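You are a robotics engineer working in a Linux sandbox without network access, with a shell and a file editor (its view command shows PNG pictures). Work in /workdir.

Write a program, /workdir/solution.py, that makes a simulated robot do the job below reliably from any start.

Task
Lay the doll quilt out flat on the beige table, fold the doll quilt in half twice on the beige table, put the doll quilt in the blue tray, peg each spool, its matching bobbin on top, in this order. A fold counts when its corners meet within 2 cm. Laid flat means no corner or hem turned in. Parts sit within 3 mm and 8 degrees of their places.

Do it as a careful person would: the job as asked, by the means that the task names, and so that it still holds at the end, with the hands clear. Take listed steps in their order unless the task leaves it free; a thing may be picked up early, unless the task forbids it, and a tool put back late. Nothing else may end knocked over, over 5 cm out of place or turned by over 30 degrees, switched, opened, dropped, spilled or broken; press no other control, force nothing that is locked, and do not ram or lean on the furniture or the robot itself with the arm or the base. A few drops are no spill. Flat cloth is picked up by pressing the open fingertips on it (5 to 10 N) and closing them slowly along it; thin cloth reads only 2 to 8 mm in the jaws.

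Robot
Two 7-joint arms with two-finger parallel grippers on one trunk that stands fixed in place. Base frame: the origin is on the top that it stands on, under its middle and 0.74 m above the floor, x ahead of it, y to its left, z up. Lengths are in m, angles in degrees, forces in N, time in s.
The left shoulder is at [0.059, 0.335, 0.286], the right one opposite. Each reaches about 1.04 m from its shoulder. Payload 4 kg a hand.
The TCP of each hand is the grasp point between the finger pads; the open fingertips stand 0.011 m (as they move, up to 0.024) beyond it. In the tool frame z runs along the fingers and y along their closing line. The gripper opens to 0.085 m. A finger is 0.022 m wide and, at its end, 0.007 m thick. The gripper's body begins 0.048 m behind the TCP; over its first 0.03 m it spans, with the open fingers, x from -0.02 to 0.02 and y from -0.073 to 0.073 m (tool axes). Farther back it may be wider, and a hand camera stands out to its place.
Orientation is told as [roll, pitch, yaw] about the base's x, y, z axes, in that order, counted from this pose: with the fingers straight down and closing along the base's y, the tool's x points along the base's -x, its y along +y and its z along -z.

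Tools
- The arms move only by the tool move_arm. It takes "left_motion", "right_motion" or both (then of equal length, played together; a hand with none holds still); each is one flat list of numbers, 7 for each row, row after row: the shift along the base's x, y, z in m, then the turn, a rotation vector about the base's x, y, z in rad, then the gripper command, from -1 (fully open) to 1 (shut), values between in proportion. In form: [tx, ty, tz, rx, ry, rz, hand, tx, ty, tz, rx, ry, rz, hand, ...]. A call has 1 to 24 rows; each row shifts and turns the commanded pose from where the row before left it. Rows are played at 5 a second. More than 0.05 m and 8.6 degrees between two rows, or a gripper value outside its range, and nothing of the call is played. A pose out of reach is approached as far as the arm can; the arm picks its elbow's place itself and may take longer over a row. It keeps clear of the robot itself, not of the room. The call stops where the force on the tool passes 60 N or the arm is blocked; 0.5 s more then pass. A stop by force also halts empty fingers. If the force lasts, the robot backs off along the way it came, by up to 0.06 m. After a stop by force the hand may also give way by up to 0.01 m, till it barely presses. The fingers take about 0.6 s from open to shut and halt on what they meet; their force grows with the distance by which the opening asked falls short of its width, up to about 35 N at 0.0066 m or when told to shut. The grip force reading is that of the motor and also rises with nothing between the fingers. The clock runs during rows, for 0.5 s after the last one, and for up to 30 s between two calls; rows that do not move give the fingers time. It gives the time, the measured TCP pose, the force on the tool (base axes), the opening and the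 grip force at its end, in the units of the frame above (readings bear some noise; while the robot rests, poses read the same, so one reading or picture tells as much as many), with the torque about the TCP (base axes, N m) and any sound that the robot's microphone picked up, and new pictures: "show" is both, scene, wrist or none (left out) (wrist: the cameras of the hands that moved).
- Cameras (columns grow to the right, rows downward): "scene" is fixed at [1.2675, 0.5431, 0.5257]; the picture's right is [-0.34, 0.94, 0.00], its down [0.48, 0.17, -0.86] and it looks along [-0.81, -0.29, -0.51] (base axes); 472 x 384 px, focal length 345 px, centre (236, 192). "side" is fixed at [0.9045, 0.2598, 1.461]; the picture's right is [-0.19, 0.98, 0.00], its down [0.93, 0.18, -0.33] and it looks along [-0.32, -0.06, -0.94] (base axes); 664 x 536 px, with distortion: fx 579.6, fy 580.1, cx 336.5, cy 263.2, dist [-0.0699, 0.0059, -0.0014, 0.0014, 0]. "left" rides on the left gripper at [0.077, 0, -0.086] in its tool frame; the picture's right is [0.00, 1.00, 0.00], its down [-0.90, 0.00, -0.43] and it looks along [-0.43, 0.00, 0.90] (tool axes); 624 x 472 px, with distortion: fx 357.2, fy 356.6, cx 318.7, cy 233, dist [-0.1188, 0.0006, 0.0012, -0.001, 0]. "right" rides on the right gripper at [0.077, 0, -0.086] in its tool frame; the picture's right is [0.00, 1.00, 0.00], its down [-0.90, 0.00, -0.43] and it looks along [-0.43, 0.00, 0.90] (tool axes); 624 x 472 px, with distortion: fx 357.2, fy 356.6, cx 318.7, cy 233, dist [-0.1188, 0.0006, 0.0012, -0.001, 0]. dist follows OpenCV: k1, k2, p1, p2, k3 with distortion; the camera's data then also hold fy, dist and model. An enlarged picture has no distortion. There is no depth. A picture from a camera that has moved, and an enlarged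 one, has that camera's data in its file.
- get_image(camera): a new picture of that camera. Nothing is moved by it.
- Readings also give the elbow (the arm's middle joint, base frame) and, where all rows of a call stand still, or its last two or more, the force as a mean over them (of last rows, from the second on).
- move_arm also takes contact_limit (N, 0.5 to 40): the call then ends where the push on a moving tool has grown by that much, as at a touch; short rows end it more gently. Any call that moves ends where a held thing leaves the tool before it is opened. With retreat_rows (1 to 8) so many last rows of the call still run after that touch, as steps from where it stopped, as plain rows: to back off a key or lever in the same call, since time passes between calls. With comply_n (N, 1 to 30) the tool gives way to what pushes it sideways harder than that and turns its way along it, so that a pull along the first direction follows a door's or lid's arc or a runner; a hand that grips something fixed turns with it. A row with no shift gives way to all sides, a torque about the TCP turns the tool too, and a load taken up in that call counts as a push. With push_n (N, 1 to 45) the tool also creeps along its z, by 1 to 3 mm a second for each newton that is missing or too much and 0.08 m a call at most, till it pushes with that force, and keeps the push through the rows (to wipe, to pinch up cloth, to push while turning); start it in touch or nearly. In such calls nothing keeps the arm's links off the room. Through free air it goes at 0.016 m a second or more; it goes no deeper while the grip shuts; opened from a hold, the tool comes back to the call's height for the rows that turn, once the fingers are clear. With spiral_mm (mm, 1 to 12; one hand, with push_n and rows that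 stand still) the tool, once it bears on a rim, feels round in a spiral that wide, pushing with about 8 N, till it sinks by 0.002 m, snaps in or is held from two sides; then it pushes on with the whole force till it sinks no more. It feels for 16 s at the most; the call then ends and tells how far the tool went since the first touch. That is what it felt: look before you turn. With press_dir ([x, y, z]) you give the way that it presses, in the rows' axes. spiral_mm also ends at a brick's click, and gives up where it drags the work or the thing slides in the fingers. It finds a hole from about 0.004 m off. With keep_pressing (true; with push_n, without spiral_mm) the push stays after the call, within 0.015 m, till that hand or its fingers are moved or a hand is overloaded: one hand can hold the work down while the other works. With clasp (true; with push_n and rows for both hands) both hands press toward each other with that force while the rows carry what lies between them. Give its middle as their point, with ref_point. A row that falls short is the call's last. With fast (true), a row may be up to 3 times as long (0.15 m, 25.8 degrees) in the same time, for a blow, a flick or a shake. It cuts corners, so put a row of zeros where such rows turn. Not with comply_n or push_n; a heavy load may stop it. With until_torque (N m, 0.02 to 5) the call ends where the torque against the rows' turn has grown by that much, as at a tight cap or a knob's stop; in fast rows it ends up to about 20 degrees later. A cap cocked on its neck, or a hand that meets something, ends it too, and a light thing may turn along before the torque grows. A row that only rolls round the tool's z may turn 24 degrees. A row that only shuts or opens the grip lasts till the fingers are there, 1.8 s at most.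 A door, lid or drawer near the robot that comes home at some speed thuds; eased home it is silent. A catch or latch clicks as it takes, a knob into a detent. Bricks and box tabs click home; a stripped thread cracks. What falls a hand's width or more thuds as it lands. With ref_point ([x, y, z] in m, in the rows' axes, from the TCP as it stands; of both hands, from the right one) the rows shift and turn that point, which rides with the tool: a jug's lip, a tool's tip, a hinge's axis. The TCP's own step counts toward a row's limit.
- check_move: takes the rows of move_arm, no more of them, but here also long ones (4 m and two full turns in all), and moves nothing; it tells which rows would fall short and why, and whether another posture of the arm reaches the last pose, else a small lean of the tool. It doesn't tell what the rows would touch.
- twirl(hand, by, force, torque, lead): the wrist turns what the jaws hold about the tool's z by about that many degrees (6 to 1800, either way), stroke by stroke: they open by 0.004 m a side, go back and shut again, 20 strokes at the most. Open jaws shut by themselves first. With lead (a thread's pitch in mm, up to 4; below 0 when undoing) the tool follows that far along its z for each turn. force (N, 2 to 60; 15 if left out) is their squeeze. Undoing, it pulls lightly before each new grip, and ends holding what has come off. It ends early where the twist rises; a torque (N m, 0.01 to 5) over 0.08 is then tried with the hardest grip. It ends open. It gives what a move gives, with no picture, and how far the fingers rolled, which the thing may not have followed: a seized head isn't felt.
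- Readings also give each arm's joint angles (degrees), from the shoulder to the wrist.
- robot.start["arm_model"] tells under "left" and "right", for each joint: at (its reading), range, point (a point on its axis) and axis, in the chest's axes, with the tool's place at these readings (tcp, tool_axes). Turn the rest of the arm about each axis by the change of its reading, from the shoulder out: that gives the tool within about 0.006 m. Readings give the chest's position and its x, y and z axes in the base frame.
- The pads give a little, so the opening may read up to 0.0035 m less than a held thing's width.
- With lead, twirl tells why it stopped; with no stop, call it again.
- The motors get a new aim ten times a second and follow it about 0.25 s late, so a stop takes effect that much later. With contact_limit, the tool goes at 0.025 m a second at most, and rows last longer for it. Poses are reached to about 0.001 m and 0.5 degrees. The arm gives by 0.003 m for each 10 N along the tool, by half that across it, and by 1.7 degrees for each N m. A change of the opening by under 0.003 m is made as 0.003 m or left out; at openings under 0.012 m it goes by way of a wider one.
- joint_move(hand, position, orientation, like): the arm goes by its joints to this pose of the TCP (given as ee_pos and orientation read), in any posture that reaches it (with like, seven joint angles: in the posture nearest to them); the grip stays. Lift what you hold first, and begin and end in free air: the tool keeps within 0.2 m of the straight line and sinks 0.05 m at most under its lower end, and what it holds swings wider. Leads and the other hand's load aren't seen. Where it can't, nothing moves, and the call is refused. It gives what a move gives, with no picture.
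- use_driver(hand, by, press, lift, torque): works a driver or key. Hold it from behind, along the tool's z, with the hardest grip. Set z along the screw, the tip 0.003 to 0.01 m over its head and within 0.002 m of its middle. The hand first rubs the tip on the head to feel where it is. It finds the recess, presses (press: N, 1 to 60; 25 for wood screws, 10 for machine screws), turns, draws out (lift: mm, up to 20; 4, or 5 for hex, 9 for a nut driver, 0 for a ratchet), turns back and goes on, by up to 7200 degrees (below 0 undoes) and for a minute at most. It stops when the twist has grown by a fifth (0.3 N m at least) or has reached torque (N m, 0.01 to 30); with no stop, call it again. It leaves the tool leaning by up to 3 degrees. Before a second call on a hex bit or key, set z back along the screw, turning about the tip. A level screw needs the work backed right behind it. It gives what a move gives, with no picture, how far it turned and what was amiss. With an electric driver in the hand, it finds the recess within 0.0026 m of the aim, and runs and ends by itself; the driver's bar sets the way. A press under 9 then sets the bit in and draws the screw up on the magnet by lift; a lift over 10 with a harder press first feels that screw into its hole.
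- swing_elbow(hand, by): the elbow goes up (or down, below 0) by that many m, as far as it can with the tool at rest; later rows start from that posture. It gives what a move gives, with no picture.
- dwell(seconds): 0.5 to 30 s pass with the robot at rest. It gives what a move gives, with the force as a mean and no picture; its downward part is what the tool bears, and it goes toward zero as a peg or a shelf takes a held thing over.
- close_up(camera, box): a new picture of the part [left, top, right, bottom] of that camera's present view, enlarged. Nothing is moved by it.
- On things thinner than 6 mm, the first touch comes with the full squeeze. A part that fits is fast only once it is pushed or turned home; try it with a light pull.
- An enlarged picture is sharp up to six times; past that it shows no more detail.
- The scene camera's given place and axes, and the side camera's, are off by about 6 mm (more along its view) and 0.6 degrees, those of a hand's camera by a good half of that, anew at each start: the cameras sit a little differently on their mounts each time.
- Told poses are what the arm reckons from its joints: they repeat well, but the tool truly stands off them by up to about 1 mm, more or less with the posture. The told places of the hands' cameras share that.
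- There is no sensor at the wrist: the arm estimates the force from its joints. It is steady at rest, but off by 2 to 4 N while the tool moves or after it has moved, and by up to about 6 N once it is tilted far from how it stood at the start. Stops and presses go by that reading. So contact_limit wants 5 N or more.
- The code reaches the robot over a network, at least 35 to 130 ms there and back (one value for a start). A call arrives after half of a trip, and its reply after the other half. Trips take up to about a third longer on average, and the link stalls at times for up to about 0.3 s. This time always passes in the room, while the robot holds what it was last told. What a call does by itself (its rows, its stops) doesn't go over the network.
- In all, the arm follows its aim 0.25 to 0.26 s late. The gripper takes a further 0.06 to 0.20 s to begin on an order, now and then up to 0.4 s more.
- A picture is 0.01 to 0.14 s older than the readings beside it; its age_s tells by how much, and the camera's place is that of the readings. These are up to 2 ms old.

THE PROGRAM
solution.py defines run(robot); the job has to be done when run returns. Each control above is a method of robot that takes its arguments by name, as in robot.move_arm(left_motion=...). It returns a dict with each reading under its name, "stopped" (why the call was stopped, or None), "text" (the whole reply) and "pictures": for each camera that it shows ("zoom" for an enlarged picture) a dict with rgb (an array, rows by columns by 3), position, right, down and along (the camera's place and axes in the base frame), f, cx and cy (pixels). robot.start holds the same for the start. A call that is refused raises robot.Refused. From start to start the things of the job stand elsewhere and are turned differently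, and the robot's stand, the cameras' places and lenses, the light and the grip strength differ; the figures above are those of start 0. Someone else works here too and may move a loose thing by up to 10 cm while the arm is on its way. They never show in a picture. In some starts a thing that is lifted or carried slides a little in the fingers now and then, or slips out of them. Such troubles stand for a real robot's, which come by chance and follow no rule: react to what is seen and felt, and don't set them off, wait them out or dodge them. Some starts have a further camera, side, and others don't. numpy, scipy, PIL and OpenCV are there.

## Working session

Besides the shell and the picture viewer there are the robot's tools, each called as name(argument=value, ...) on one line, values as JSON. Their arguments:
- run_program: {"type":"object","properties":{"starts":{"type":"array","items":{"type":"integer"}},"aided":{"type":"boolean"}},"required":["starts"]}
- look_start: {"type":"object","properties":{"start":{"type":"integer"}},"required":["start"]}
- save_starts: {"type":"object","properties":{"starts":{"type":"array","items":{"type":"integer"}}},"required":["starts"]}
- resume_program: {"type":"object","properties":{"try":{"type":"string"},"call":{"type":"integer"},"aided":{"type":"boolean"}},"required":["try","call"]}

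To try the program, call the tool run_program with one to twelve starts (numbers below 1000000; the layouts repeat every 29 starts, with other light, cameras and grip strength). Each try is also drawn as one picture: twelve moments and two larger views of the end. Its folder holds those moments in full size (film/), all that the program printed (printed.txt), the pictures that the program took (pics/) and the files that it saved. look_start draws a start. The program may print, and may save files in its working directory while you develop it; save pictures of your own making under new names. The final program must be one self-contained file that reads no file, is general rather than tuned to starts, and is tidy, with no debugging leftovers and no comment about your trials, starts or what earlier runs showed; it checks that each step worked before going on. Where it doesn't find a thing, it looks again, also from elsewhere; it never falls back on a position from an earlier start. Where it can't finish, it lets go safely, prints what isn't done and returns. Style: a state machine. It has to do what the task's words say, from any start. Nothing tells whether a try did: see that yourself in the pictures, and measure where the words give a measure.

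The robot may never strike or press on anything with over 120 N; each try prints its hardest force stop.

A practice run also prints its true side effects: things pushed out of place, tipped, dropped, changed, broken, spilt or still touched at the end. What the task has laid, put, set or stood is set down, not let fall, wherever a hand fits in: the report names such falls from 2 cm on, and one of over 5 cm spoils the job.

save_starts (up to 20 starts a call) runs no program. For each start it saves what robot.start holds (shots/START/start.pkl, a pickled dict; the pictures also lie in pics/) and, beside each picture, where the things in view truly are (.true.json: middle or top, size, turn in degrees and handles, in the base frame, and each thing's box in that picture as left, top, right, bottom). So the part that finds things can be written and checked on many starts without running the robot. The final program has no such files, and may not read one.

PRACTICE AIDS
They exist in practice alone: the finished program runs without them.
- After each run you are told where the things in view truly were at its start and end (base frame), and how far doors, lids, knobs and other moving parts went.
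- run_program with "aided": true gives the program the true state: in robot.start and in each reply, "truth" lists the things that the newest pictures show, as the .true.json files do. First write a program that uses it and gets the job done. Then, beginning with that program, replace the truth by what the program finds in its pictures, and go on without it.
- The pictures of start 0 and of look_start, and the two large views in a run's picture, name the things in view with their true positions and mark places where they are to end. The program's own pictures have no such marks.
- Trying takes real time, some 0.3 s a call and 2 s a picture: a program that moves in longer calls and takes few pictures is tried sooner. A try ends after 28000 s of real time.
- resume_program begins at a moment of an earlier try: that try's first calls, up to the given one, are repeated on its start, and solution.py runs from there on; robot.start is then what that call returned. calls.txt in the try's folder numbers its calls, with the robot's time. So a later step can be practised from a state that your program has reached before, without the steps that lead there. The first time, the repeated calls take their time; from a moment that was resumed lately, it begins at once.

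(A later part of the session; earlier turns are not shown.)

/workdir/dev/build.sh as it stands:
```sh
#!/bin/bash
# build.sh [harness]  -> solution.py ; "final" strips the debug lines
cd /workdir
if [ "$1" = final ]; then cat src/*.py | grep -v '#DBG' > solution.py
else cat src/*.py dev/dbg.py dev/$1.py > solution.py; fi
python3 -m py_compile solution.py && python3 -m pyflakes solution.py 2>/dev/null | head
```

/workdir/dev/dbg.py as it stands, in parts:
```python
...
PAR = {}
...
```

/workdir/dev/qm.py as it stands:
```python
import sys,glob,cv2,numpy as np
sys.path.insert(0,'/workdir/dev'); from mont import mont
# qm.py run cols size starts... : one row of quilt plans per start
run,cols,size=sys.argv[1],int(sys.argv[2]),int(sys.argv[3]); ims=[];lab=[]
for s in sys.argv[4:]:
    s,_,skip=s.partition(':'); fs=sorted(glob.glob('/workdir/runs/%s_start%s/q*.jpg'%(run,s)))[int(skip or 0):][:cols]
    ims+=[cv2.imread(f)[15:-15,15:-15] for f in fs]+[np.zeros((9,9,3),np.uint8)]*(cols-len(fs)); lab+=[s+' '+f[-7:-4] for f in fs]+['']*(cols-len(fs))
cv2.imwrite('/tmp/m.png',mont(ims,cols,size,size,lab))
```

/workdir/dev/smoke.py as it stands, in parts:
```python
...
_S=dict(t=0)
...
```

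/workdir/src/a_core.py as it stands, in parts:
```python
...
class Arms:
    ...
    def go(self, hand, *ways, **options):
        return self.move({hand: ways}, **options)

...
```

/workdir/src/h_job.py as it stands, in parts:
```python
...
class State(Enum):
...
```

```bash
cd /workdir && cat src/g_parts.py; grep -n "DBG" src/b_vision.py src/c_things.py
```

```text
# ---------------------------------------------------------------------------- handling spools and bobbins

@dataclass
class Hold:
    """A part in the hand: its top's middle in the tool frame, and the lean at which it was taken."""
    part: Part
    offset: np.ndarray
    lean: float

    def tcp(self, top, yaw):
        return top - tool_axes(yaw, leaning(yaw, self.lean)) @ self.offset


class PartHandler:
    """Picks, sets down and pegs spools and bobbins with the left hand, the one that reaches them."""

    HAND = "left"
    CLEAR_HEIGHT = 0.145
    JAW_ROOM = 0.016

    def __init__(self, arms, eyes, scene):
        self.arms, self.eyes, self.scene = arms, eyes, scene
        self.hold = None

    def choose_pose(self, tcp_for, gap, poses, without=None):
        """Of (yaw, lean) pairs, the one in reach that best keeps clear of other things."""
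        points = self.scene.obstacles(without)
        points = points[np.linalg.norm(points[:, :2] - tcp_for(*poses[0])[:2], axis=1) < 0.25]
        ranked = []
        for yaw, lean in poses:
            p, tilt = tcp_for(yaw, lean), leaning(yaw, lean)
            if all(in_reach(self.HAND, q, yaw, tilt) for q in (p, at(p, self.CLEAR_HEIGHT))):
                room = clearance(p, tool_axes(yaw, tilt), gap, points)
                effort = abs(lean) + 0.1 * abs(wrap(yaw - easy_yaw(self.HAND, p)))
                ranked.append((effort - 6000 * min(room, 0.003) - 2000 * min(room, 0.009), yaw, lean, room))
        if not ranked:
            raise Mishap("a place is out of the hand's reach")
        log('pose', np.round(min(ranked), 3))  #DBG
        return min(ranked)[1:3]

    def yaws(self, xy):
        return easy_yaw(self.HAND, xy) + np.arange(-120, 121, 10)

    def locate(self, key):
        """Finds a part afresh from two sides, which also gives its height."""
        part = self.scene.parts.pop(key)
        sideways = across(along(easy_yaw(self.HAND, part.top)))
        sightings = []
        for side in (-1, 1):
            view = self.eyes.look_down(self.HAND, part.top[:2] + side * 0.045 * sideways, 0.25)
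            seen = [p for p in find_parts(view, part.top, 0.14) if p.kind == part.kind
                    and (p.colour == part.colour or p.colour is None and norm(p.top[:2] - part.top[:2]) < 0.02)]
            if seen:
                part = min(seen, key=lambda p: norm(p.top - part.top) + 0.03 * (not p.upright))
                part.colour = key[0]
                sightings.append((view, part))
        self.scene.note_furniture(view)
        if len(sightings) < 2:
            raise Mishap("the %s %s isn't where it was" % key)
        top, miss = triangulate([(view, p.top) for view, p in sightings])
        log('locate', key, top.round(4), round(miss, 4), [p.lies_along for _, p in sightings], true_top(key))  #DBG
        askew = [p for _, p in sightings if not p.upright]
        grounds = [z for rect, z in ((self.scene.board, BOARD_TOP), (self.scene.stand, STAND_TOP))
                   if rect is not None and rect.distance(top) < 0.008] + [0.0]
        if askew:
            part = Part(part.kind, part.colour, at(top, askew[0].top[2]), askew[0].lies_along)
        else:
            ground = min(grounds, key=lambda z: abs(top[2] - HEIGHT[part.kind] - z))
            if miss > 0.002:
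                raise Mishap("the %s %s moved" % key)
            part.top = at(top, ground + HEIGHT[part.kind])
        self.scene.parts[key] = part
        return part

    @staticmethod
    def grasp_point(part, yaw, lean):
        """The TCP that puts the pads on a part's middle, the fingertips just off what it stands on."""
        axes = tool_axes(yaw, leaning(yaw, lean))
        ground = max(part.top[2] - HEIGHT[part.kind], 0.0) if part.upright else 0.0
        if part.kind == "spool" and part.upright:
            return at(part.top, ground + 0.028) - 0.005 * axes[:, 2]
        lowest = axes @ [-0.011, 0, tip_reach(0.03)]
        return at(part.top[:2] + 0.011 * (1 - lean / 50) * along(yaw), ground + 0.0015) - lowest

    def pick(self, key, goal, poses=None):
        """Takes hold of a part, leaning the hand at least as much as it will have to at the goal."""
        arms, hand = self.arms, self.HAND
        part = self.locate(key)
        widths = {yaw: 2 * RADIUS[part.kind] for yaw in self.yaws(part.top)}
        if part.kind == "spool" and not part.upright:
            widths = {part.lies_along + turn: HEIGHT["spool"] if turn % 180 else 2 * RADIUS["spool"] for turn in (0, 90, 180, 270)}
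        least = norm(reaching_tilt(hand, at(goal + 0.02 * unit(goal - SHOULDER[hand][:2]), self.CLEAR_HEIGHT)))
        poses = poses(part) if poses else [(yaw, lean) for yaw in widths for lean in range(0, 46, 5) if lean >= least]
        yaw, lean = self.choose_pose(lambda *pose: self.grasp_point(part, *pose), max(widths.values()) + self.JAW_ROOM, poses, key)
        gap = widths.get(yaw, 2 * RADIUS[part.kind]) + self.JAW_ROOM
        pose = dict(yaw=yaw, tilt=leaning(yaw, lean))
        p = self.grasp_point(part, yaw, lean)
        arms.travel(hand, at(p, part.top[2] + 0.045), height=self.CLEAR_HEIGHT, gap=gap, **pose)
        if part.upright:
            top, share = fit_face(self.eyes.look(hand), part.top, (RADIUS[part.kind], HOLE_RADIUS), 0.004)
            log('pregrasp', (top - part.top).round(4), round(share, 2))  #DBG
            if share < 0.55:
                raise Mishap("the %s %s isn't under the hand" % key)
            part.top = top
            p = self.grasp_point(part, yaw, lean)
        arms.go(hand, dict(p=at(p, part.top[2] + 0.03), **pose))
        if arms.go(hand, dict(p=p), step=0.005, contact_limit=6):
            log('touched', arms.pos(hand) - p)  #DBG
            if arms.pos(hand)[2] > p[2] + 0.009:
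                raise Mishap("a finger came down on something beside the %s %s" % key)
            arms.go(hand, dict(p=arms.pos(hand) + [0, 0, 0.003]))
        arms.set_gap([hand], 0.0)
        self.hold = Hold(part, arms.axes(hand).T @ (part.top - arms.pos(hand)) * [1, 0, 1], lean)
        log('closed', arms.gap(hand), (arms.pos(hand) - p).round(4), self.hold.offset.round(4))  #DBG
        del self.scene.parts[key]
        self.check_grip()
        return yaw

    def check_grip(self):
        if self.arms.gap(self.HAND) < HEIGHT["bobbin"] - 0.004:
            part, self.hold = self.hold.part, None
            raise Mishap("the %s %s isn't in the hand" % (part.colour, part.kind))

    def carry(self, p, yaw):
        """Takes the held part to a pose, no higher than the things on the way ask for."""
        arms, hand = self.arms, self.HAND
        here, points = arms.pos(hand), self.scene.obstacles()
        way = Rect((here + p)[:2] / 2, heading(p - here), (norm((p - here)[:2]), 0.0))
        height = points[way.distance(points) < 0.075, 2].max(initial=0.0) + 0.055
        ways = [dict(p=at(here, max(height, here[2]))), dict(p=at(p, max(height, p[2])), yaw=yaw, tilt=leaning(yaw, self.hold.lean))]
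        stopped = arms.go(hand, *ways, dict(p=p), step=0.035, may_stop=True)
        self.check_grip()
        if stopped:
            raise Mishap(arms.read["stopped"])

    def lower(self, z):
        """Sinks till the hand or what it holds touches."""
        self.arms.go(self.HAND, dict(p=at(self.arms.pos(self.HAND), z)), step=0.005, contact_limit=6)
        self.check_grip()

    def let_go(self):
        arms, hand = self.arms, self.HAND
        arms.set_gap([hand], arms.gap(hand) + self.JAW_ROOM)
        self.hold = None
        arms.go(hand, dict(p=at(arms.pos(hand), self.CLEAR_HEIGHT)), step=0.03)

    def ground(self, xy):
        board = self.scene.board
        return BOARD_TOP if board is not None and board.distance(xy) < 0 else 0.0

    def free_spot(self, near, keep_off=None):
        """The level spot nearest to this one with room for the hand round it, well in from the table's edges."""
        scene = self.scene
        spots = View.grid(SHOULDER[self.HAND], 0.8, 0.0, 0.01).reshape(-1, 3)[:, :2]
        reach = np.linalg.norm(spots - SHOULDER[self.HAND][:2], axis=1)
        spots = spots[on_table(spots, 0.06) & (spots @ V < 0.12) & (reach > 0.36) & (reach < 0.78)]
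        for rect, inside in ((scene.board, -0.025), (scene.tray, -1.0)):
            if rect is not None:
                spots = spots[(rect.distance(spots) > 0.035) | (rect.distance(spots) < inside)]
        if scene.quilt is not None:
            spots = spots[~scene.quilt.covers(spots)]
        points = scene.obstacles()
        room = cKDTree(points[points[:, 2] > BOARD_TOP, :2]).query(spots)[0]
        if keep_off is not None:
            room = np.minimum(room, keep_off.query(spots)[0] - 0.015)
        return spots[(np.linalg.norm(spots - near[:2], axis=1) - 30 * np.minimum(room, 0.055)).argmin()]

    def set_down(self, xy, yaws=None):
        """Puts the held part down the way up that it was taken."""
        hold, part = self.hold, self.hold.part
        top = at(xy, self.ground(xy) + (HEIGHT[part.kind] if part.upright else part.top[2]))
        poses = [(yaw, hold.lean) for yaw in (self.yaws(xy) if yaws is None else yaws)]
        yaw, _ = self.choose_pose(lambda yaw, _: hold.tcp(top, yaw), self.arms.gap(self.HAND) + self.JAW_ROOM, poses)
        self.carry(hold.tcp(top, yaw) + [0, 0, 0.02], yaw)
        self.lower(hold.tcp(top, yaw)[2] - 0.012)
        self.let_go()
        self.scene.parts[part.colour, part.kind] = Part(part.kind, part.colour, top, part.lies_along)

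    def stand_up(self, key, xy):
        """Takes a part that lies or leans to a clear spot, and there turns it upright if it still lies."""
        arms, hand = self.arms, self.HAND
        sideways = easy_yaw(hand, xy) + 90
        yaw = self.pick(key, xy)
        self.set_down(xy, sideways + yaw - self.hold.part.lies_along + np.array([0, 180]) if self.hold.part.lies_along is not None else None)
        if self.locate(key).upright:
            return
        yaw = self.pick(key, xy, lambda part: [(part.lies_along + turn, 55) for turn in (0, 180)])
        part, lean = self.hold.part, -35 if key[1] == "spool" else 0
        middle = arms.axes(hand).T @ (at(part.top, RADIUS[part.kind]) - arms.pos(hand))
        low = at(xy, HEIGHT[part.kind] / 2) - tool_axes(yaw, leaning(yaw, lean)) @ middle
        arms.go(hand, dict(p=at(arms.pos(hand), 0.07)), dict(p=at(low, 0.07), yaw=yaw, tilt=leaning(yaw, lean)),
                dict(p=low + [0, 0, 0.018]), step=0.03)
        self.lower(low[2] - 0.006)
        self.let_go()
        self.scene.parts[key] = Part(part.kind, part.colour, at(xy, HEIGHT[part.kind]))

    def see_hold(self, view):
        """Measures where the part sits in the fingers; tells whether it shows upright there."""
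        hold = self.hold
        expected = view.tcp + view.tool @ hold.offset
        top, share = fit_face(view, expected, (RADIUS[hold.part.kind], HOLE_RADIUS), 0.005, 0.009)
        log('hold', (top - expected).round(4), round(share, 2))  #DBG
        if abs(top[2] - expected[2]) < 0.004:
            top[2] = expected[2]
        if share > 0.4:
            hold.offset = view.tool.T @ (top - view.tcp)
        return share > 0.4

    def peg_yaw(self, index, seat):
        """The yaw that reaches a peg with the hand well clear of the other one."""
        hold, places = self.hold, peg_places(self.scene.stand)
        other = Part("spool", None, at(places[1 - index], PEG_TOP)).body()

        def merit(yaw):
            tilt = leaning(yaw, hold.lean)
            room = clearance(hold.tcp(at(places[index], seat), yaw), tool_axes(yaw, tilt),
                             2 * RADIUS[hold.part.kind] + self.JAW_ROOM, other)
            return (all(in_reach(self.HAND, hold.tcp(at(places[index], z), yaw), yaw, tilt) for z in (seat, 0.15)),
                    8000 * min(room, 0.015) - abs(wrap(yaw - easy_yaw(self.HAND, places[index]))))

        yaw = max(self.yaws(places[index]), key=merit)
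        return yaw if merit(yaw)[0] else None

    def sight_peg(self, index, yaw):
        """Holds the part above a peg so that the camera sees both; gives the peg's place or None."""
        hold, place = self.hold, peg_places(self.scene.stand)[index]
        axes = tool_axes(yaw, leaning(yaw, hold.lean))
        sight = axes @ Rotation.from_euler("y", -min(hold.lean + 4, 18), degrees=True).apply([0, 0, 1])
        z = hold.tcp(at(place, PEG_TOP + HEIGHT[hold.part.kind] + 0.016), yaw)[2]
        camera = axes @ CAMERA_IN_TOOL
        self.carry(at(place, PEG_TOP) - sight * (z + camera[2] - PEG_TOP) / -sight[2] - camera, yaw)
        view = self.eyes.look(self.HAND)
        if hold.part.kind == "spool":
            return find_peg_tip(view, place)
        top, share = fit_face(view, at(place, SEAT["spool"]), (RADIUS["spool"],), 0.009)
        log('spool rim', top.round(4), round(share, 2))  #DBG
        return top[:2] if share > 0.7 else None

    def peg(self, index):
        """Threads the held part onto a peg and lets go once it is all the way down; tells whether it went."""
        arms, hand, hold = self.arms, self.HAND, self.hold
        kind = hold.part.kind
        for _ in range(4):
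            yaw = self.peg_yaw(index, SEAT[kind])
            if yaw is None:
                break
            pose = dict(yaw=yaw, tilt=leaning(yaw, hold.lean))
            tip = self.sight_peg(index, yaw)
            if tip is None:
                self.carry(at(arms.pos(hand)[:2] + 0.03 * along(yaw), 0.24), yaw)
                self.scene.note_furniture(self.eyes.look(hand))
                continue
            if not self.see_hold(self.eyes.last):
                break
            over = hold.tcp(at(tip, PEG_TOP + HEIGHT[kind] + 0.005), yaw)
            arms.go(hand, dict(p=over + [0, 0, 0.008], **pose), step=0.03)
            arms.go(hand, dict(p=over, **pose))
            log('over', (arms.pos(hand) - over).round(4), true_over(self, hold.part))  #DBG
            down = hold.tcp(at(tip, SEAT[kind]), yaw)[2]
            self.lower(down - 0.006)
            log('pegged', kind, round(arms.pos(hand)[2] - down, 4), arms.read['left_ft_force'])  #DBG
            if arms.pos(hand)[2] > down + 0.006:
                p0 = arms.pos(hand)  #DBG
                arms.play({hand: [[0, 0, 0, 0, 0, 0, 1]]}, may_stop=True, push_n=8, spiral_mm=7, press_dir=[0, 0, -1])
                log('spiral', (arms.pos(hand) - p0).round(4), round(arms.pos(hand)[2] - down, 4), true_over(self, hold.part), arms.read['stopped'])  #DBG
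                self.check_grip()
            if arms.pos(hand)[2] < down + 0.006:
                self.let_go()
                return True
            arms.go(hand, dict(p=at(arms.pos(hand), over[2] + 0.01)), step=0.02)
        return False

    def seated(self, key, index):
        """Whether a part shows as the topmost one on a peg, at the height that it has there."""
        colour, kind = key
        for side in (-1, 1, 0):
            spot = peg_places(self.scene.stand)[index] + 0.05 * side * across(along(self.scene.stand.angle))
            view = self.eyes.look_down(self.HAND, spot, 0.27)
            self.scene.note_furniture(view)
            top, share = fit_face(view, at(peg_places(self.scene.stand)[index], SEAT[kind]), (RADIUS[kind],), 0.007)
            log('seated', key, (top[:2] - peg_places(self.scene.stand)[index]).round(4), round(share, 2), part_colour(view, kind, top))  #DBG
            if share > 0.6 and part_colour(view, kind, top) in (colour, None):
                return True
        return False
src/b_vision.py:201:            log('mount', hand, self.mounts[hand][-1].round(4))  #DBG
src/b_vision.py:204:        keep(view, hand)  #DBG
src/b_vision.py:215:        keep(view, 'zoom')  #DBG
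```

```bash
cd /workdir && cat > dev/r_u.py <<'EOF'

def run(robot):
    PAR.update(stop=lambda state: state is State.FLATTEN and _S['t'] > 850)
    go(robot)
EOF
timeout 400 python3 dev/smoke.py 082_start53,083_start72 - ; dev/build.sh r_u
```

```text
Counter({'smooth': 57, 'stretch': 28, 'drape': 23, 'quarter turn': 18, 'spread': 17, 'turn over': 12, 'tow': 10})
```

run_program(starts=[100,101,102,103,104,105,106,107,108,109,110,111], aided=false)

```text
start 100: the program ran to its end; ended at 373 s after 213 calls; force stops 0; side effects: none; picture: runs/086_start100/film.png
truly, at the start (base frame, m): doll quilt middle [0.503, 0.514, 0.017], its own corners [[0.537, 0.526, 0.001], [0.531, 0.442, 0.001], [0.372, 0.6, 0.001], [0.54, 0.656, 0.001]], 28% lying open; beige table top [0.172, 0.082, 0.0], turned 45.0 degrees; basket top [0.206, -0.147, 0.004], turned 24.0 degrees; peg stand middle [0.668, 0.347, 0.042], turned 54.0 degrees; teal quilting spool middle [0.77, 0.444, 0.022], turned -152.0 degrees; teal bobbin middle [0.769, 0.169, 0.014], turned 176.0 degrees; orange quilting spool middle [0.779, 0.284, 0.03], turned 45.0 degrees; orange bobbin middle [0.787, 0.217, 0.014], turned 45.0 degrees; blue tray middle [0.206, -0.147, 0.02], turned 24.0 degrees
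truly, at the end (base frame, m): doll quilt middle [0.208, -0.144, 0.01], its own corners [[0.105, -0.104, 0.006], [0.115, -0.111, 0.007], [0.107, -0.105, 0.005], [0.106, -0.109, 0.005]], 24% lying open; beige table top [0.172, 0.082, 0.0], turned 45.0 degrees; basket top [0.206, -0.147, 0.004], turned 24.0 degrees; peg stand middle [0.666, 0.345, 0.042], turned 52.0 degrees; teal quilting spool middle [0.687, 0.371, 0.043], turned -147.0 degrees; teal bobbin middle [0.686, 0.371, 0.071], turned -173.0 degrees; orange quilting spool middle [0.644, 0.318, 0.043], turned 58.0 degrees; orange bobbin middle [0.644, 0.318, 0.071], turned 53.0 degrees; blue tray middle [0.206, -0.147, 0.02], turned 24.0 degrees
peg the spools and bobbins: the teal bobbin isn't under the hand

start 101: the program ran to its end; ended at 634 s after 340 calls; force stops 0; side effects: none; picture: runs/086_start101/film.png
truly, at the start (base frame, m): doll quilt middle [0.559, 0.443, 0.014], its own corners [[0.596, 0.449, 0.005], [0.581, 0.383, 0.0], [0.456, 0.534, 0.002], [0.597, 0.6, 0.002]], 33% lying open; beige table top [0.172, 0.082, 0.0], turned 45.0 degrees; basket top [0.21, -0.179, 0.004], turned 38.0 degrees; peg stand middle [0.679, 0.375, 0.042], turned 44.0 degrees; teal quilting spool middle [0.794, 0.43, 0.022], turned -116.0 degrees; teal bobbin middle [0.518, 0.189, 0.006], turned 177.0 degrees; orange quilting spool middle [0.782, 0.286, 0.03], turned 41.0 degrees; orange bobbin middle [0.786, 0.218, 0.014], turned 41.0 degrees; blue tray middle [0.21, -0.179, 0.02], turned 38.0 degrees
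truly, at the end (base frame, m): doll quilt middle [0.215, -0.176, 0.007], its own corners [[0.101, -0.162, 0.005], [0.104, -0.161, 0.009], [0.105, -0.158, 0.009], [0.109, -0.163, 0.005]], 26% lying open; beige table top [0.172, 0.082, 0.0], turned 45.0 degrees; basket top [0.21, -0.179, 0.004], turned 38.0 degrees; peg stand middle [0.678, 0.375, 0.042], turned 44.0 degrees; teal quilting spool middle [0.703, 0.397, 0.043], turned -118.0 degrees; teal bobbin middle [0.703, 0.398, 0.071], turned -134.0 degrees; orange quilting spool middle [0.653, 0.351, 0.043], turned 46.0 degrees; orange bobbin middle [0.654, 0.351, 0.071], turned 52.0 degrees; blue tray middle [0.21, -0.179, 0.02], turned 38.0 degrees
clear the work area: the teal bobbin isn't under the hand
lay the quilt out flat: the right hand has no cloth

start 102: the program ran to its end; ended at 457 s after 253 calls; force stops 0; side effects: none; picture: runs/086_start102/film.png
truly, at the start (base frame, m): doll quilt middle [0.578, 0.502, 0.02], its own corners [[0.608, 0.521, 0.002], [0.643, 0.465, 0.001], [0.44, 0.515, 0.001], [0.516, 0.639, 0.001]], 25% lying open; beige table top [0.172, 0.082, 0.0], turned 45.0 degrees; basket top [0.184, -0.154, 0.004], turned 44.0 degrees; peg stand middle [0.693, 0.372, 0.042], turned 47.0 degrees; teal quilting spool middle [0.735, 0.264, 0.03], turned -43.0 degrees; teal bobbin middle [0.672, 0.091, 0.006], turned -157.0 degrees; orange quilting spool middle [0.789, 0.29, 0.03], turned 49.0 degrees; orange bobbin middle [0.802, 0.223, 0.014], turned 49.0 degrees; blue tray middle [0.184, -0.154, 0.02], turned 44.0 degrees
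truly, at the end (base frame, m): doll quilt middle [0.189, -0.15, 0.007], its own corners [[0.08, -0.144, 0.008], [0.083, -0.145, 0.005], [0.075, -0.145, 0.005], [0.078, -0.15, 0.008]], 27% lying open; beige table top [0.172, 0.082, 0.0], turned 45.0 degrees; basket top [0.184, -0.154, 0.004], turned 44.0 degrees; peg stand middle [0.69, 0.37, 0.042], turned 45.0 degrees; teal quilting spool middle [0.713, 0.394, 0.043], turned -32.0 degrees; teal bobbin middle [0.714, 0.394, 0.071], turned -177.0 degrees; orange quilting spool middle [0.665, 0.346, 0.043], turned 52.0 degrees; orange bobbin middle [0.665, 0.346, 0.071], turned 57.0 degrees; blue tray middle [0.184, -0.154, 0.02], turned 44.0 degrees
clear the work area: the teal bobbin isn't under the hand

start 103: the program ran to its end; ended at 500 s after 288 calls; force stops 0; side effects: none; picture: runs/086_start103/film.png
truly, at the start (base frame, m): doll quilt middle [0.526, 0.501, 0.019], its own corners [[0.588, 0.483, 0.001], [0.531, 0.417, 0.001], [0.411, 0.535, 0.001], [0.577, 0.657, 0.002]], 28% lying open; beige table top [0.172, 0.082, 0.0], turned 45.0 degrees; basket top [0.217, -0.188, 0.004], turned 62.0 degrees; peg stand middle [0.675, 0.341, 0.042], turned 30.0 degrees; teal quilting spool middle [0.908, 0.259, 0.022], turned -46.0 degrees; teal bobbin middle [0.707, 0.24, 0.014], turned 112.0 degrees; orange quilting spool middle [0.779, 0.289, 0.03], turned 45.0 degrees; orange bobbin middle [0.787, 0.221, 0.014], turned 45.0 degrees; blue tray middle [0.217, -0.188, 0.02], turned 62.0 degrees
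truly, at the end (base frame, m): doll quilt middle [0.221, -0.183, 0.007], its own corners [[0.115, -0.209, 0.007], [0.117, -0.203, 0.015], [0.11, -0.204, 0.005], [0.114, -0.213, 0.007]], 27% lying open; beige table top [0.172, 0.082, 0.0], turned 45.0 degrees; basket top [0.217, -0.188, 0.004], turned 62.0 degrees; peg stand middle [0.672, 0.339, 0.042], turned 29.0 degrees; teal quilting spool middle [0.702, 0.355, 0.043], turned -18.0 degrees; teal bobbin middle [0.702, 0.356, 0.071], turned 122.0 degrees; orange quilting spool middle [0.642, 0.323, 0.043], turned 35.0 degrees; orange bobbin middle [0.643, 0.323, 0.071], turned 53.0 degrees; blue tray middle [0.217, -0.188, 0.02], turned 62.0 degrees

start 104: the program ran to its end; ended at 1028 s after 560 calls; force stops 0; side effects: none; picture: runs/086_start104/film.png
truly, at the start (base frame, m): doll quilt middle [0.531, 0.441, 0.021], its own corners [[0.564, 0.469, 0.008], [0.583, 0.39, 0.001], [0.405, 0.432, 0.001], [0.477, 0.582, 0.002]], 27% lying open; beige table top [0.172, 0.082, 0.0], turned 45.0 degrees; basket top [0.28, -0.155, 0.004], turned 55.0 degrees; peg stand middle [0.651, 0.338, 0.042], turned 48.0 degrees; teal quilting spool middle [0.759, 0.405, 0.022], turned 143.0 degrees; teal bobbin middle [0.883, 0.343, 0.006], turned -127.0 degrees; orange quilting spool middle [0.779, 0.289, 0.03], turned 45.0 degrees; orange bobbin middle [0.787, 0.221, 0.014], turned 45.0 degrees; blue tray middle [0.28, -0.155, 0.02], turned 55.0 degrees
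truly, at the end (base frame, m): doll quilt middle [0.288, -0.152, 0.007], its own corners [[0.172, -0.163, 0.005], [0.175, -0.173, 0.007], [0.176, -0.171, 0.008], [0.186, -0.178, 0.012]], 27% lying open; beige table top [0.172, 0.082, 0.0], turned 45.0 degrees; basket top [0.28, -0.155, 0.004], turned 55.0 degrees; peg stand middle [0.66, 0.341, 0.042], turned 55.0 degrees; teal quilting spool middle [0.68, 0.368, 0.043], turned 115.0 degrees; teal bobbin middle [0.68, 0.368, 0.071], turned -138.0 degrees; orange quilting spool middle [0.641, 0.313, 0.043], turned 45.0 degrees; orange bobbin middle [0.64, 0.313, 0.071], turned 34.0 degrees; blue tray middle [0.28, -0.155, 0.02], turned 55.0 degrees
peg the spools and bobbins: the orange bobbin isn't under the hand
peg the spools and bobbins: the teal spool isn't in the hand

start 105: the program ran to its end; ended at 441 s after 252 calls; force stops 0; side effects: none; picture: runs/086_start105/film.png
truly, at the start (base frame, m): doll quilt middle [0.553, 0.446, 0.021], its own corners [[0.593, 0.469, 0.001], [0.584, 0.377, 0.001], [0.448, 0.509, 0.003], [0.599, 0.592, 0.002]], 29% lying open; beige table top [0.172, 0.082, 0.0], turned 45.0 degrees; basket top [0.236, -0.192, 0.004], turned 39.0 degrees; peg stand middle [0.682, 0.361, 0.042], turned 35.0 degrees; teal quilting spool middle [0.782, 0.363, 0.013], turned -161.0 degrees; teal bobbin middle [0.755, 0.162, 0.014], turned -110.0 degrees; orange quilting spool middle [0.782, 0.283, 0.03], turned 40.0 degrees; orange bobbin middle [0.784, 0.215, 0.014], turned 40.0 degrees; blue tray middle [0.236, -0.192, 0.02], turned 39.0 degrees
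truly, at the end (base frame, m): doll quilt middle [0.241, -0.19, 0.006], its own corners [[0.126, -0.174, 0.007], [0.138, -0.176, 0.01], [0.128, -0.173, 0.005], [0.13, -0.183, 0.006]], 26% lying open; beige table top [0.172, 0.082, 0.0], turned 45.0 degrees; basket top [0.236, -0.192, 0.004], turned 39.0 degrees; peg stand middle [0.682, 0.361, 0.042], turned 34.0 degrees; teal quilting spool middle [0.711, 0.38, 0.043], turned -139.0 degrees; teal bobbin middle [0.71, 0.38, 0.071], turned -95.0 degrees; orange quilting spool middle [0.654, 0.341, 0.043], turned 44.0 degrees; orange bobbin middle [0.654, 0.341, 0.071], turned 50.0 degrees; blue tray middle [0.236, -0.192, 0.02], turned 39.0 degrees

start 106: the program ran to its end; ended at 489 s after 284 calls; force stops 0; side effects: none; picture: runs/086_start106/film.png
truly, at the start (base frame, m): doll quilt middle [0.564, 0.483, 0.022], its own corners [[0.585, 0.515, 0.008], [0.611, 0.437, 0.001], [0.432, 0.476, 0.001], [0.515, 0.624, 0.002]], 28% lying open; beige table top [0.172, 0.082, 0.0], turned 45.0 degrees; basket top [0.238, -0.158, 0.004], turned 69.0 degrees; peg stand middle [0.709, 0.351, 0.042], turned 44.0 degrees; teal quilting spool middle [0.756, 0.195, 0.03], turned -47.0 degrees; teal bobbin middle [0.713, 0.258, 0.014], turned 24.0 degrees; orange quilting spool middle [0.792, 0.298, 0.03], turned 46.0 degrees; orange bobbin middle [0.802, 0.23, 0.014], turned 46.0 degrees; blue tray middle [0.238, -0.158, 0.02], turned 69.0 degrees
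truly, at the end (base frame, m): doll quilt middle [0.243, -0.154, 0.006], its own corners [[0.14, -0.193, 0.013], [0.146, -0.199, 0.005], [0.142, -0.201, 0.005], [0.138, -0.199, 0.009]], 27% lying open; beige table top [0.172, 0.082, 0.0], turned 45.0 degrees; basket top [0.238, -0.158, 0.004], turned 69.0 degrees; peg stand middle [0.719, 0.356, 0.042], turned 52.0 degrees; teal quilting spool middle [0.741, 0.382, 0.043], turned -24.0 degrees; teal bobbin middle [0.74, 0.382, 0.071], turned 37.0 degrees; orange quilting spool middle [0.698, 0.329, 0.043], turned 55.0 degrees; orange bobbin middle [0.698, 0.329, 0.071], turned 55.0 degrees; blue tray middle [0.238, -0.158, 0.02], turned 69.0 degrees

start 107: the program ran to its end; ended at 853 s after 430 calls; force stops 0; side effects: none; picture: runs/086_start107/film.png
truly, at the start (base frame, m): doll quilt middle [0.526, 0.493, 0.018], its own corners [[0.582, 0.489, 0.001], [0.545, 0.416, 0.001], [0.432, 0.588, 0.001], [0.579, 0.635, 0.001]], 25% lying open; beige table top [0.172, 0.082, 0.0], turned 45.0 degrees; basket top [0.212, -0.129, 0.004], turned 48.0 degrees; peg stand middle [0.69, 0.338, 0.042], turned 44.0 degrees; teal quilting spool middle [0.903, 0.335, 0.022], turned 125.0 degrees; teal bobbin middle [0.667, 0.422, 0.006], turned 155.0 degrees; orange quilting spool middle [0.779, 0.289, 0.03], turned 45.0 degrees; orange bobbin middle [0.787, 0.221, 0.014], turned 45.0 degrees; blue tray middle [0.212, -0.129, 0.02], turned 48.0 degrees
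truly, at the end (base frame, m): doll quilt middle [0.455, 0.142, 0.001], its own corners [[0.451, -0.095, 0.001], [0.69, 0.142, 0.001], [0.459, 0.378, 0.001], [0.247, 0.148, 0.001]], 99% lying open; beige table top [0.172, 0.082, 0.0], turned 45.0 degrees; basket top [0.212, -0.129, 0.004], turned 48.0 degrees; peg stand middle [0.69, 0.338, 0.042], turned 44.0 degrees; teal quilting spool middle [0.903, 0.335, 0.022], turned 125.0 degrees; teal bobbin middle [0.667, 0.422, 0.006], turned 155.0 degrees; orange quilting spool middle [0.779, 0.289, 0.03], turned 45.0 degrees; orange bobbin middle [0.787, 0.221, 0.014], turned 45.0 degrees; peg stand parts board middle [0.784, 0.256, 0.004], turned 45.0 degrees; blue tray middle [0.212, -0.129, 0.02], turned 48.0 degrees
lay the quilt out flat: stopped in row 3 (right hand): the held thing left the tool; the commanded pose is now the measured one

start 108: the program ran to its end; ended at 670 s after 372 calls; force stops 0; side effects: none; picture: runs/086_start108/film.png
truly, at the start (base frame, m): doll quilt middle [0.564, 0.502, 0.02], its own corners [[0.619, 0.502, 0.001], [0.565, 0.43, 0.001], [0.47, 0.591, 0.001], [0.628, 0.642, 0.001]], 28% lying open; beige table top [0.172, 0.082, 0.0], turned 45.0 degrees; basket top [0.276, -0.148, 0.004], turned 61.0 degrees; peg stand middle [0.671, 0.341, 0.042], turned 23.0 degrees; teal quilting spool middle [0.779, 0.136, 0.022], turned 115.0 degrees; teal bobbin middle [0.603, 0.099, 0.006], turned 50.0 degrees; orange quilting spool middle [0.779, 0.289, 0.03], turned 45.0 degrees; orange bobbin middle [0.787, 0.221, 0.014], turned 45.0 degrees; blue tray middle [0.276, -0.148, 0.02], turned 61.0 degrees
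truly, at the end (base frame, m): doll quilt middle [0.278, -0.145, 0.012], its own corners [[0.172, -0.178, 0.009], [0.181, -0.181, 0.009], [0.174, -0.173, 0.005], [0.181, -0.177, 0.01]], 24% lying open; beige table top [0.172, 0.082, 0.0], turned 45.0 degrees; basket top [0.276, -0.148, 0.004], turned 61.0 degrees; peg stand middle [0.67, 0.34, 0.042], turned 22.0 degrees; teal quilting spool middle [0.702, 0.353, 0.043], turned 149.0 degrees; teal bobbin middle [0.702, 0.353, 0.071], turned 84.0 degrees; orange quilting spool middle [0.638, 0.328, 0.043], turned 47.0 degrees; orange bobbin middle [0.639, 0.328, 0.071], turned 53.0 degrees; blue tray middle [0.276, -0.148, 0.02], turned 61.0 degrees
clear the work area: the teal bobbin isn't under the hand
lay the quilt out flat: stopped in row 3 (left hand): the held thing left the tool; the commanded pose is now the measured one

start 109: the program ran to its end; ended at 467 s after 273 calls; force stops 0; side effects: none; picture: runs/086_start109/film.png
truly, at the start (base frame, m): doll quilt middle [0.495, 0.497, 0.022], its own corners [[0.529, 0.504, 0.004], [0.545, 0.433, 0.001], [0.391, 0.511, 0.001], [0.484, 0.652, 0.002]], 28% lying open; beige table top [0.172, 0.082, 0.0], turned 45.0 degrees; basket top [0.238, -0.179, 0.004], turned 26.0 degrees; peg stand middle [0.641, 0.331, 0.042], turned 66.0 degrees; teal quilting spool middle [0.898, 0.31, 0.022], turned -141.0 degrees; teal bobbin middle [0.729, 0.249, 0.014], turned 34.0 degrees; orange quilting spool middle [0.779, 0.289, 0.03], turned 45.0 degrees; orange bobbin middle [0.787, 0.221, 0.014], turned 45.0 degrees; blue tray middle [0.238, -0.179, 0.02], turned 26.0 degrees
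truly, at the end (base frame, m): doll quilt middle [0.242, -0.177, 0.006], its own corners [[0.135, -0.135, 0.006], [0.147, -0.134, 0.01], [0.138, -0.133, 0.005], [0.137, -0.137, 0.005]], 27% lying open; beige table top [0.172, 0.082, 0.0], turned 45.0 degrees; basket top [0.238, -0.179, 0.004], turned 26.0 degrees; peg stand middle [0.711, 0.375, 0.042], turned 87.0 degrees; teal quilting spool middle [0.712, 0.409, 0.043], turned 139.0 degrees; teal bobbin middle [0.713, 0.409, 0.071], turned 48.0 degrees; orange quilting spool middle [0.709, 0.342, 0.043], turned 155.0 degrees; orange bobbin middle [0.709, 0.341, 0.071], turned 75.0 degrees; blue tray middle [0.238, -0.179, 0.02], turned 26.0 degrees
peg the spools and bobbins: the orange spool isn't in the hand

start 110: the program ran to its end; ended at 407 s after 248 calls; force stops 0; side effects: none; picture: runs/086_start110/film.png
truly, at the start (base frame, m): doll quilt middle [0.528, 0.452, 0.019], its own corners [[0.562, 0.46, 0.001], [0.578, 0.383, 0.001], [0.394, 0.448, 0.001], [0.484, 0.609, 0.001]], 31% lying open; beige table top [0.172, 0.082, 0.0], turned 45.0 degrees; basket top [0.254, -0.142, 0.004], turned 28.0 degrees; peg stand middle [0.678, 0.351, 0.042], turned 36.0 degrees; teal quilting spool middle [0.473, 0.231, 0.022], turned -85.0 degrees; teal bobbin middle [0.759, 0.156, 0.01], turned 28.0 degrees; orange quilting spool middle [0.789, 0.306, 0.03], turned 41.0 degrees; orange bobbin middle [0.793, 0.238, 0.014], turned 41.0 degrees; blue tray middle [0.254, -0.142, 0.02], turned 28.0 degrees
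truly, at the end (base frame, m): doll quilt middle [0.26, -0.138, 0.008], its own corners [[0.153, -0.103, 0.006], [0.166, -0.103, 0.014], [0.158, -0.103, 0.005], [0.153, -0.106, 0.006]], 25% lying open; beige table top [0.172, 0.082, 0.0], turned 45.0 degrees; basket top [0.254, -0.142, 0.004], turned 28.0 degrees; peg stand middle [0.677, 0.352, 0.042], turned 37.0 degrees; teal quilting spool middle [0.704, 0.372, 0.043], turned -68.0 degrees; teal bobbin middle [0.704, 0.372, 0.071], turned 98.0 degrees; orange quilting spool middle [0.649, 0.332, 0.043], turned 43.0 degrees; orange bobbin middle [0.649, 0.332, 0.071], turned 47.0 degrees; blue tray middle [0.254, -0.142, 0.02], turned 28.0 degrees

start 111: the program ran to its end; ended at 498 s after 282 calls; force stops 0; side effects: none; picture: runs/086_start111/film.png
truly, at the start (base frame, m): doll quilt middle [0.547, 0.454, 0.021], its own corners [[0.601, 0.43, 0.001], [0.555, 0.366, 0.001], [0.457, 0.561, 0.001], [0.615, 0.584, 0.006]], 27% lying open; beige table top [0.172, 0.082, 0.0], turned 45.0 degrees; basket top [0.201, -0.145, 0.004], turned 57.0 degrees; peg stand middle [0.682, 0.363, 0.042], turned 27.0 degrees; teal quilting spool middle [0.559, 0.261, 0.022], turned -93.0 degrees; teal bobbin middle [0.717, 0.176, 0.014], turned -17.0 degrees; orange quilting spool middle [0.772, 0.291, 0.03], turned 43.0 degrees; orange bobbin middle [0.778, 0.223, 0.014], turned 43.0 degrees; blue tray middle [0.201, -0.145, 0.02], turned 57.0 degrees
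truly, at the end (base frame, m): doll quilt middle [0.204, -0.141, 0.01], its own corners [[0.096, -0.149, 0.008], [0.102, -0.166, 0.005], [0.099, -0.162, 0.006], [0.092, -0.158, 0.005]], 26% lying open; beige table top [0.172, 0.082, 0.0], turned 45.0 degrees; basket top [0.201, -0.145, 0.004], turned 57.0 degrees; peg stand middle [0.682, 0.363, 0.042], turned 27.0 degrees; teal quilting spool middle [0.713, 0.378, 0.043], turned -81.0 degrees; teal bobbin middle [0.713, 0.378, 0.071], turned 1.0 degrees; orange quilting spool middle [0.652, 0.348, 0.043], turned 46.0 degrees; orange bobbin middle [0.652, 0.348, 0.071], turned 53.0 degrees; blue tray middle [0.201, -0.145, 0.02], turned 57.0 degrees
```

```bash
cd /workdir && bash dev/fl.sh 086 | cut -c1-1400; grep -h "drift\|curls" runs/086_start107/log.txt | grep curls
```

```text
086_start100: SURVEY@0 CLEAR@7 .27 T .43 L(.277,1.0) .79 S .95 I c6/z .95F FOLD_ONCE@74 FOLD_TWICE@85 .49 [167x338 ] STOW@105 .24 [169x169 ] CHECK_TRAY@128 .24 [174x172 ] PEG@131 CHECK_PEGS@147 PEG@149 CHECK_PEGS@165 PEG@167 CHECK_PEGS@183 PEG@185 <the teal bobbin isn't under the hand> CHECK_PEGS@208 373.2 END real 836 calls 213
086_start101: SURVEY@0 CLEAR@7 <the teal bobbin isn't under the hand> .31 T .43 L(.262,1.0) .62 L(.239,0.96) .54 L(.288,1.0) ELBOW SWING <the right hand has no cloth> .21 D .48 L(.287,0.13,stretch) .48 L(.254,0.91) .71 S .87 L(.324,1.0,lw,QT) .89 S .96 I c6/z .97F FOLD_ONCE@210 FOLD_TWICE@221 .47 [165x340 ] STOW@240 .24 [169x167 ] CHECK_TRAY@262 .26 [175x174 ] PEG@265 CHECK_PEGS@281 PEG@283 CHECK_PEGS@299 PEG@301 CHECK_PEGS@317 PEG@319 CHECK_PEGS@335 633.6 END real 1557 calls 340
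086_start102: SURVEY@0 CLEAR@9 <the teal bobbin isn't under the hand> .23 T .45 L(.306,1.0) .75 S .91 L(.331,1.0,lw,QT) .92 S .96F I c5/z .96F FOLD_ONCE@123 FOLD_TWICE@134 .48 [167x340 ] STOW@153 .24 [174x168 ] CHECK_TRAY@175 .26 [176x174 ] PEG@178 CHECK_PEGS@194 PEG@196 CHECK_PEGS@212 PEG@214 CHECK_PEGS@230 PEG@232 CHECK_PEGS@248 456.5 END real 933 calls 253
086_start103: SURVEY@0 CLEAR@7 .26 T .40 L(.208,1.0) .60 L(.219,0.8) .58 L(.192,1.0) .66 L(.273,1.0) .75 S .80 L(.328,1.0) .81 S .97 I c5/z .98F FOLD_ONCE@157 FOLD_TWICE@167 .49 [168x338 ] STOW@186 .24 [168x170 ] CHECK_TRAY@208 .26 [175x176 ] PEG@211 CHECK_PEGS@227 PEG@229 CHECK_PEGS@245 PEG@249 CHECK_PEGS@265 PEG@267 CHECK_PEGS@283 499.9 END real 1276 calls 288
086_start104: SURVEY@0 CLEAR@7 .26 T .41 L(.24,1.0) .82 S .94 I c6/z .94 S .96F I c5/z .96F FOLD_ONCE@118 FOLD_TWICE@129 .49 [167x345 ] .48 L(.339,1.0) .95 I c6/z .96F FOLD_ONCE@180 FOLD_TWICE@191 .49 [168x340 ] STOW@210 .25 [175x171 ] CHECK_TRAY@232 .20 [172x141 ] .20 D .32 L(.205,1.0,stretch) .46 L(.273,1.0,stretch) .72 L(.229,0.93) .71 S .79 L(.326,1.0) .78 S .79 L(.329,1.0) .88 S 1.00F I c10/z 1.00F FOLD_ONCE@406 FOLD_TWICE@417 .49 [168x341 ] STOW@436 .24 [170x169 ] CHECK_TRAY@458 .26 [175x180 ] PEG@461 CHECK_PEGS@477 PEG@479 <the orange bobbin isn't under the hand> CHECK_PEGS@502 PEG@504 <the teal spool isn't in the hand> CHECK_PEGS@536 PEG@538 CHECK_PEGS@555 1028.4 END real 2527 calls 560
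086_start105: SURVEY@0 CLEAR@7 .29 T .40 L(.268,1.0) .81 S .94 S .95 W .96F I c4/z .96F FOLD_ONCE@90 FOLD_TWICE@101 .49 [166x341 ] STOW@120 .25 [170x169 ] CHECK_TRAY@143 .26 [175x171 ] PEG@146 CHECK_PEGS@162 PEG@164 CHECK_PEGS@180 PEG@182 SWING CHECK_PEGS@228 PEG@230 CHECK_PEGS@246 440.8 END real 951 calls 252
086_start106: SURVEY@0 CLEAR@7 .26 T .48 L(.308,1.0) .74 S .88 L(.331,1.0,lw,QT) .90 S .94 I c6/z .95 S .98F I c5/z .98F FOLD_ONCE@150 FOLD_TWICE@161 .49 [168x340 ] STOW@180 .25 [173x171 ] CHECK_TRAY@202 .26 [176x176 ] PEG@205 CHECK_PEGS@221 PEG@223 CHECK_PEGS@239 PEG@243 CHECK_PEGS@260 PEG@262 CHECK_PEGS@279 489.4 END real 1072 calls 284
086_start107: SURVEY@0 CLEAR@7 .24 T .32 L(.258,0.56,stretch) <stopped in row 3 (right hand): the held thing left the tool;> .23 D .36 L(.315,0.1,stretch) .39 L(.299,0.76,stretch) .63 L(.296,1.0) .76 S .97F I c2/z .97F FOLD_ONCE@137 FOLD_TWICE@148 .48 [166x339 ] STOW@168 .25 [172x172 ] .25 D .22 D .38 L(.287,1.0,stretch) .36 L(.322,0.03,stretch) .44 L(.244,0.97,stretch) .37 D .33 L(.287,0.36,stretch) .42 L(.193,1.0,stretch) .53 L(.272,1.0) .87 S .95 L(.313,0.96,over,TO) .72 L(.295,1.0) .85 S .99 W .99 L(.327,1.0,over,TO) .80 L(.331,0.95) .80 S 852.5 END real 2568 calls 430
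086_start108: SURVEY@0 CLEAR@9 <the teal bobbin isn't under the hand> .27 T .40 L(.232,0.99) .73 S .85 L(.327,1.0,lw,QT) <stopped in row 3 (left hand): the held thing left the tool; > .21 D .26 L(.21,1.0,stretch) .82 S .94 L(.305,0.84,over,TO) .75 L(.334,0.98) .80 S .81 L(.332,1.0) .89 S .98F I c7/z .98F FOLD_ONCE@241 FOLD_TWICE@252 .48 [167x338 ] STOW@271 .25 [171x170 ] CHECK_TRAY@293 .25 [181x168 ] PEG@296 CHECK_PEGS@312 PEG@314 CHECK_PEGS@330 PEG@332 CHECK_PEGS@349 PEG@351 CHECK_PEGS@367 669.5 END real 1513 calls 372
086_start109: SURVEY@0 CLEAR@6 .27 T .38 L(.276,1.0) .82 S .94 S .97F I c6/z .96F FOLD_ONCE@83 FOLD_TWICE@94 .48 [166x339 ] STOW@113 .24 [169x169 ] CHECK_TRAY@136 .26 [174x174 ] PEG@139 <the orange spool isn't in the hand> CHECK_PEGS@212 PEG@214 CHECK_PEGS@230 PEG@232 SWING CHECK_PEGS@250 PEG@252 CHECK_PEGS@268 467.4 END real 981 calls 273
086_start110: SURVEY@0 CLEAR@7 .30 T .51 L(.31,1.0) .83 S .97 S .98F I c6/z .98F FOLD_ONCE@101 FOLD_TWICE@112 .49 [168x338 ] STOW@131 .24 [170x168 ] CHECK_TRAY@153 .25 [176x171 ] PEG@156 CHECK_PEGS@172 PEG@174 CHECK_PEGS@190 PEG@192 CHECK_PEGS@208 PEG@210 CHECK_PEGS@242 406.6 END real 817 calls 248
086_start111: SURVEY@0 CLEAR@9 .26 T .38 L(.217,0.57,stretch) .64 L(.298,1.0) .68 L(.266,0.97) .71 S .85 L(.328,1.0,lw,QT) .90 S .97F I c4/z .97F FOLD_ONCE@152 FOLD_TWICE@163 .48 [167x335 ] STOW@182 .24 [169x168 ] CHECK_TRAY@204 .25 [180x172 ] PEG@207 CHECK_PEGS@223 PEG@225 CHECK_PEGS@241 PEG@243 CHECK_PEGS@259 PEG@261 CHECK_PEGS@277 497.9 END real 1095 calls 282
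 245.2 curls [0.002 0.002] 
 259.9 curls [0.002  0.002  0.001  0.0011] 
```

```bash
cd /workdir && python3 dev/qm.py 086 8 235 107 107:8 107:16 107:24 104 104:8 104:16 104:24
```

```text
(no output)
```

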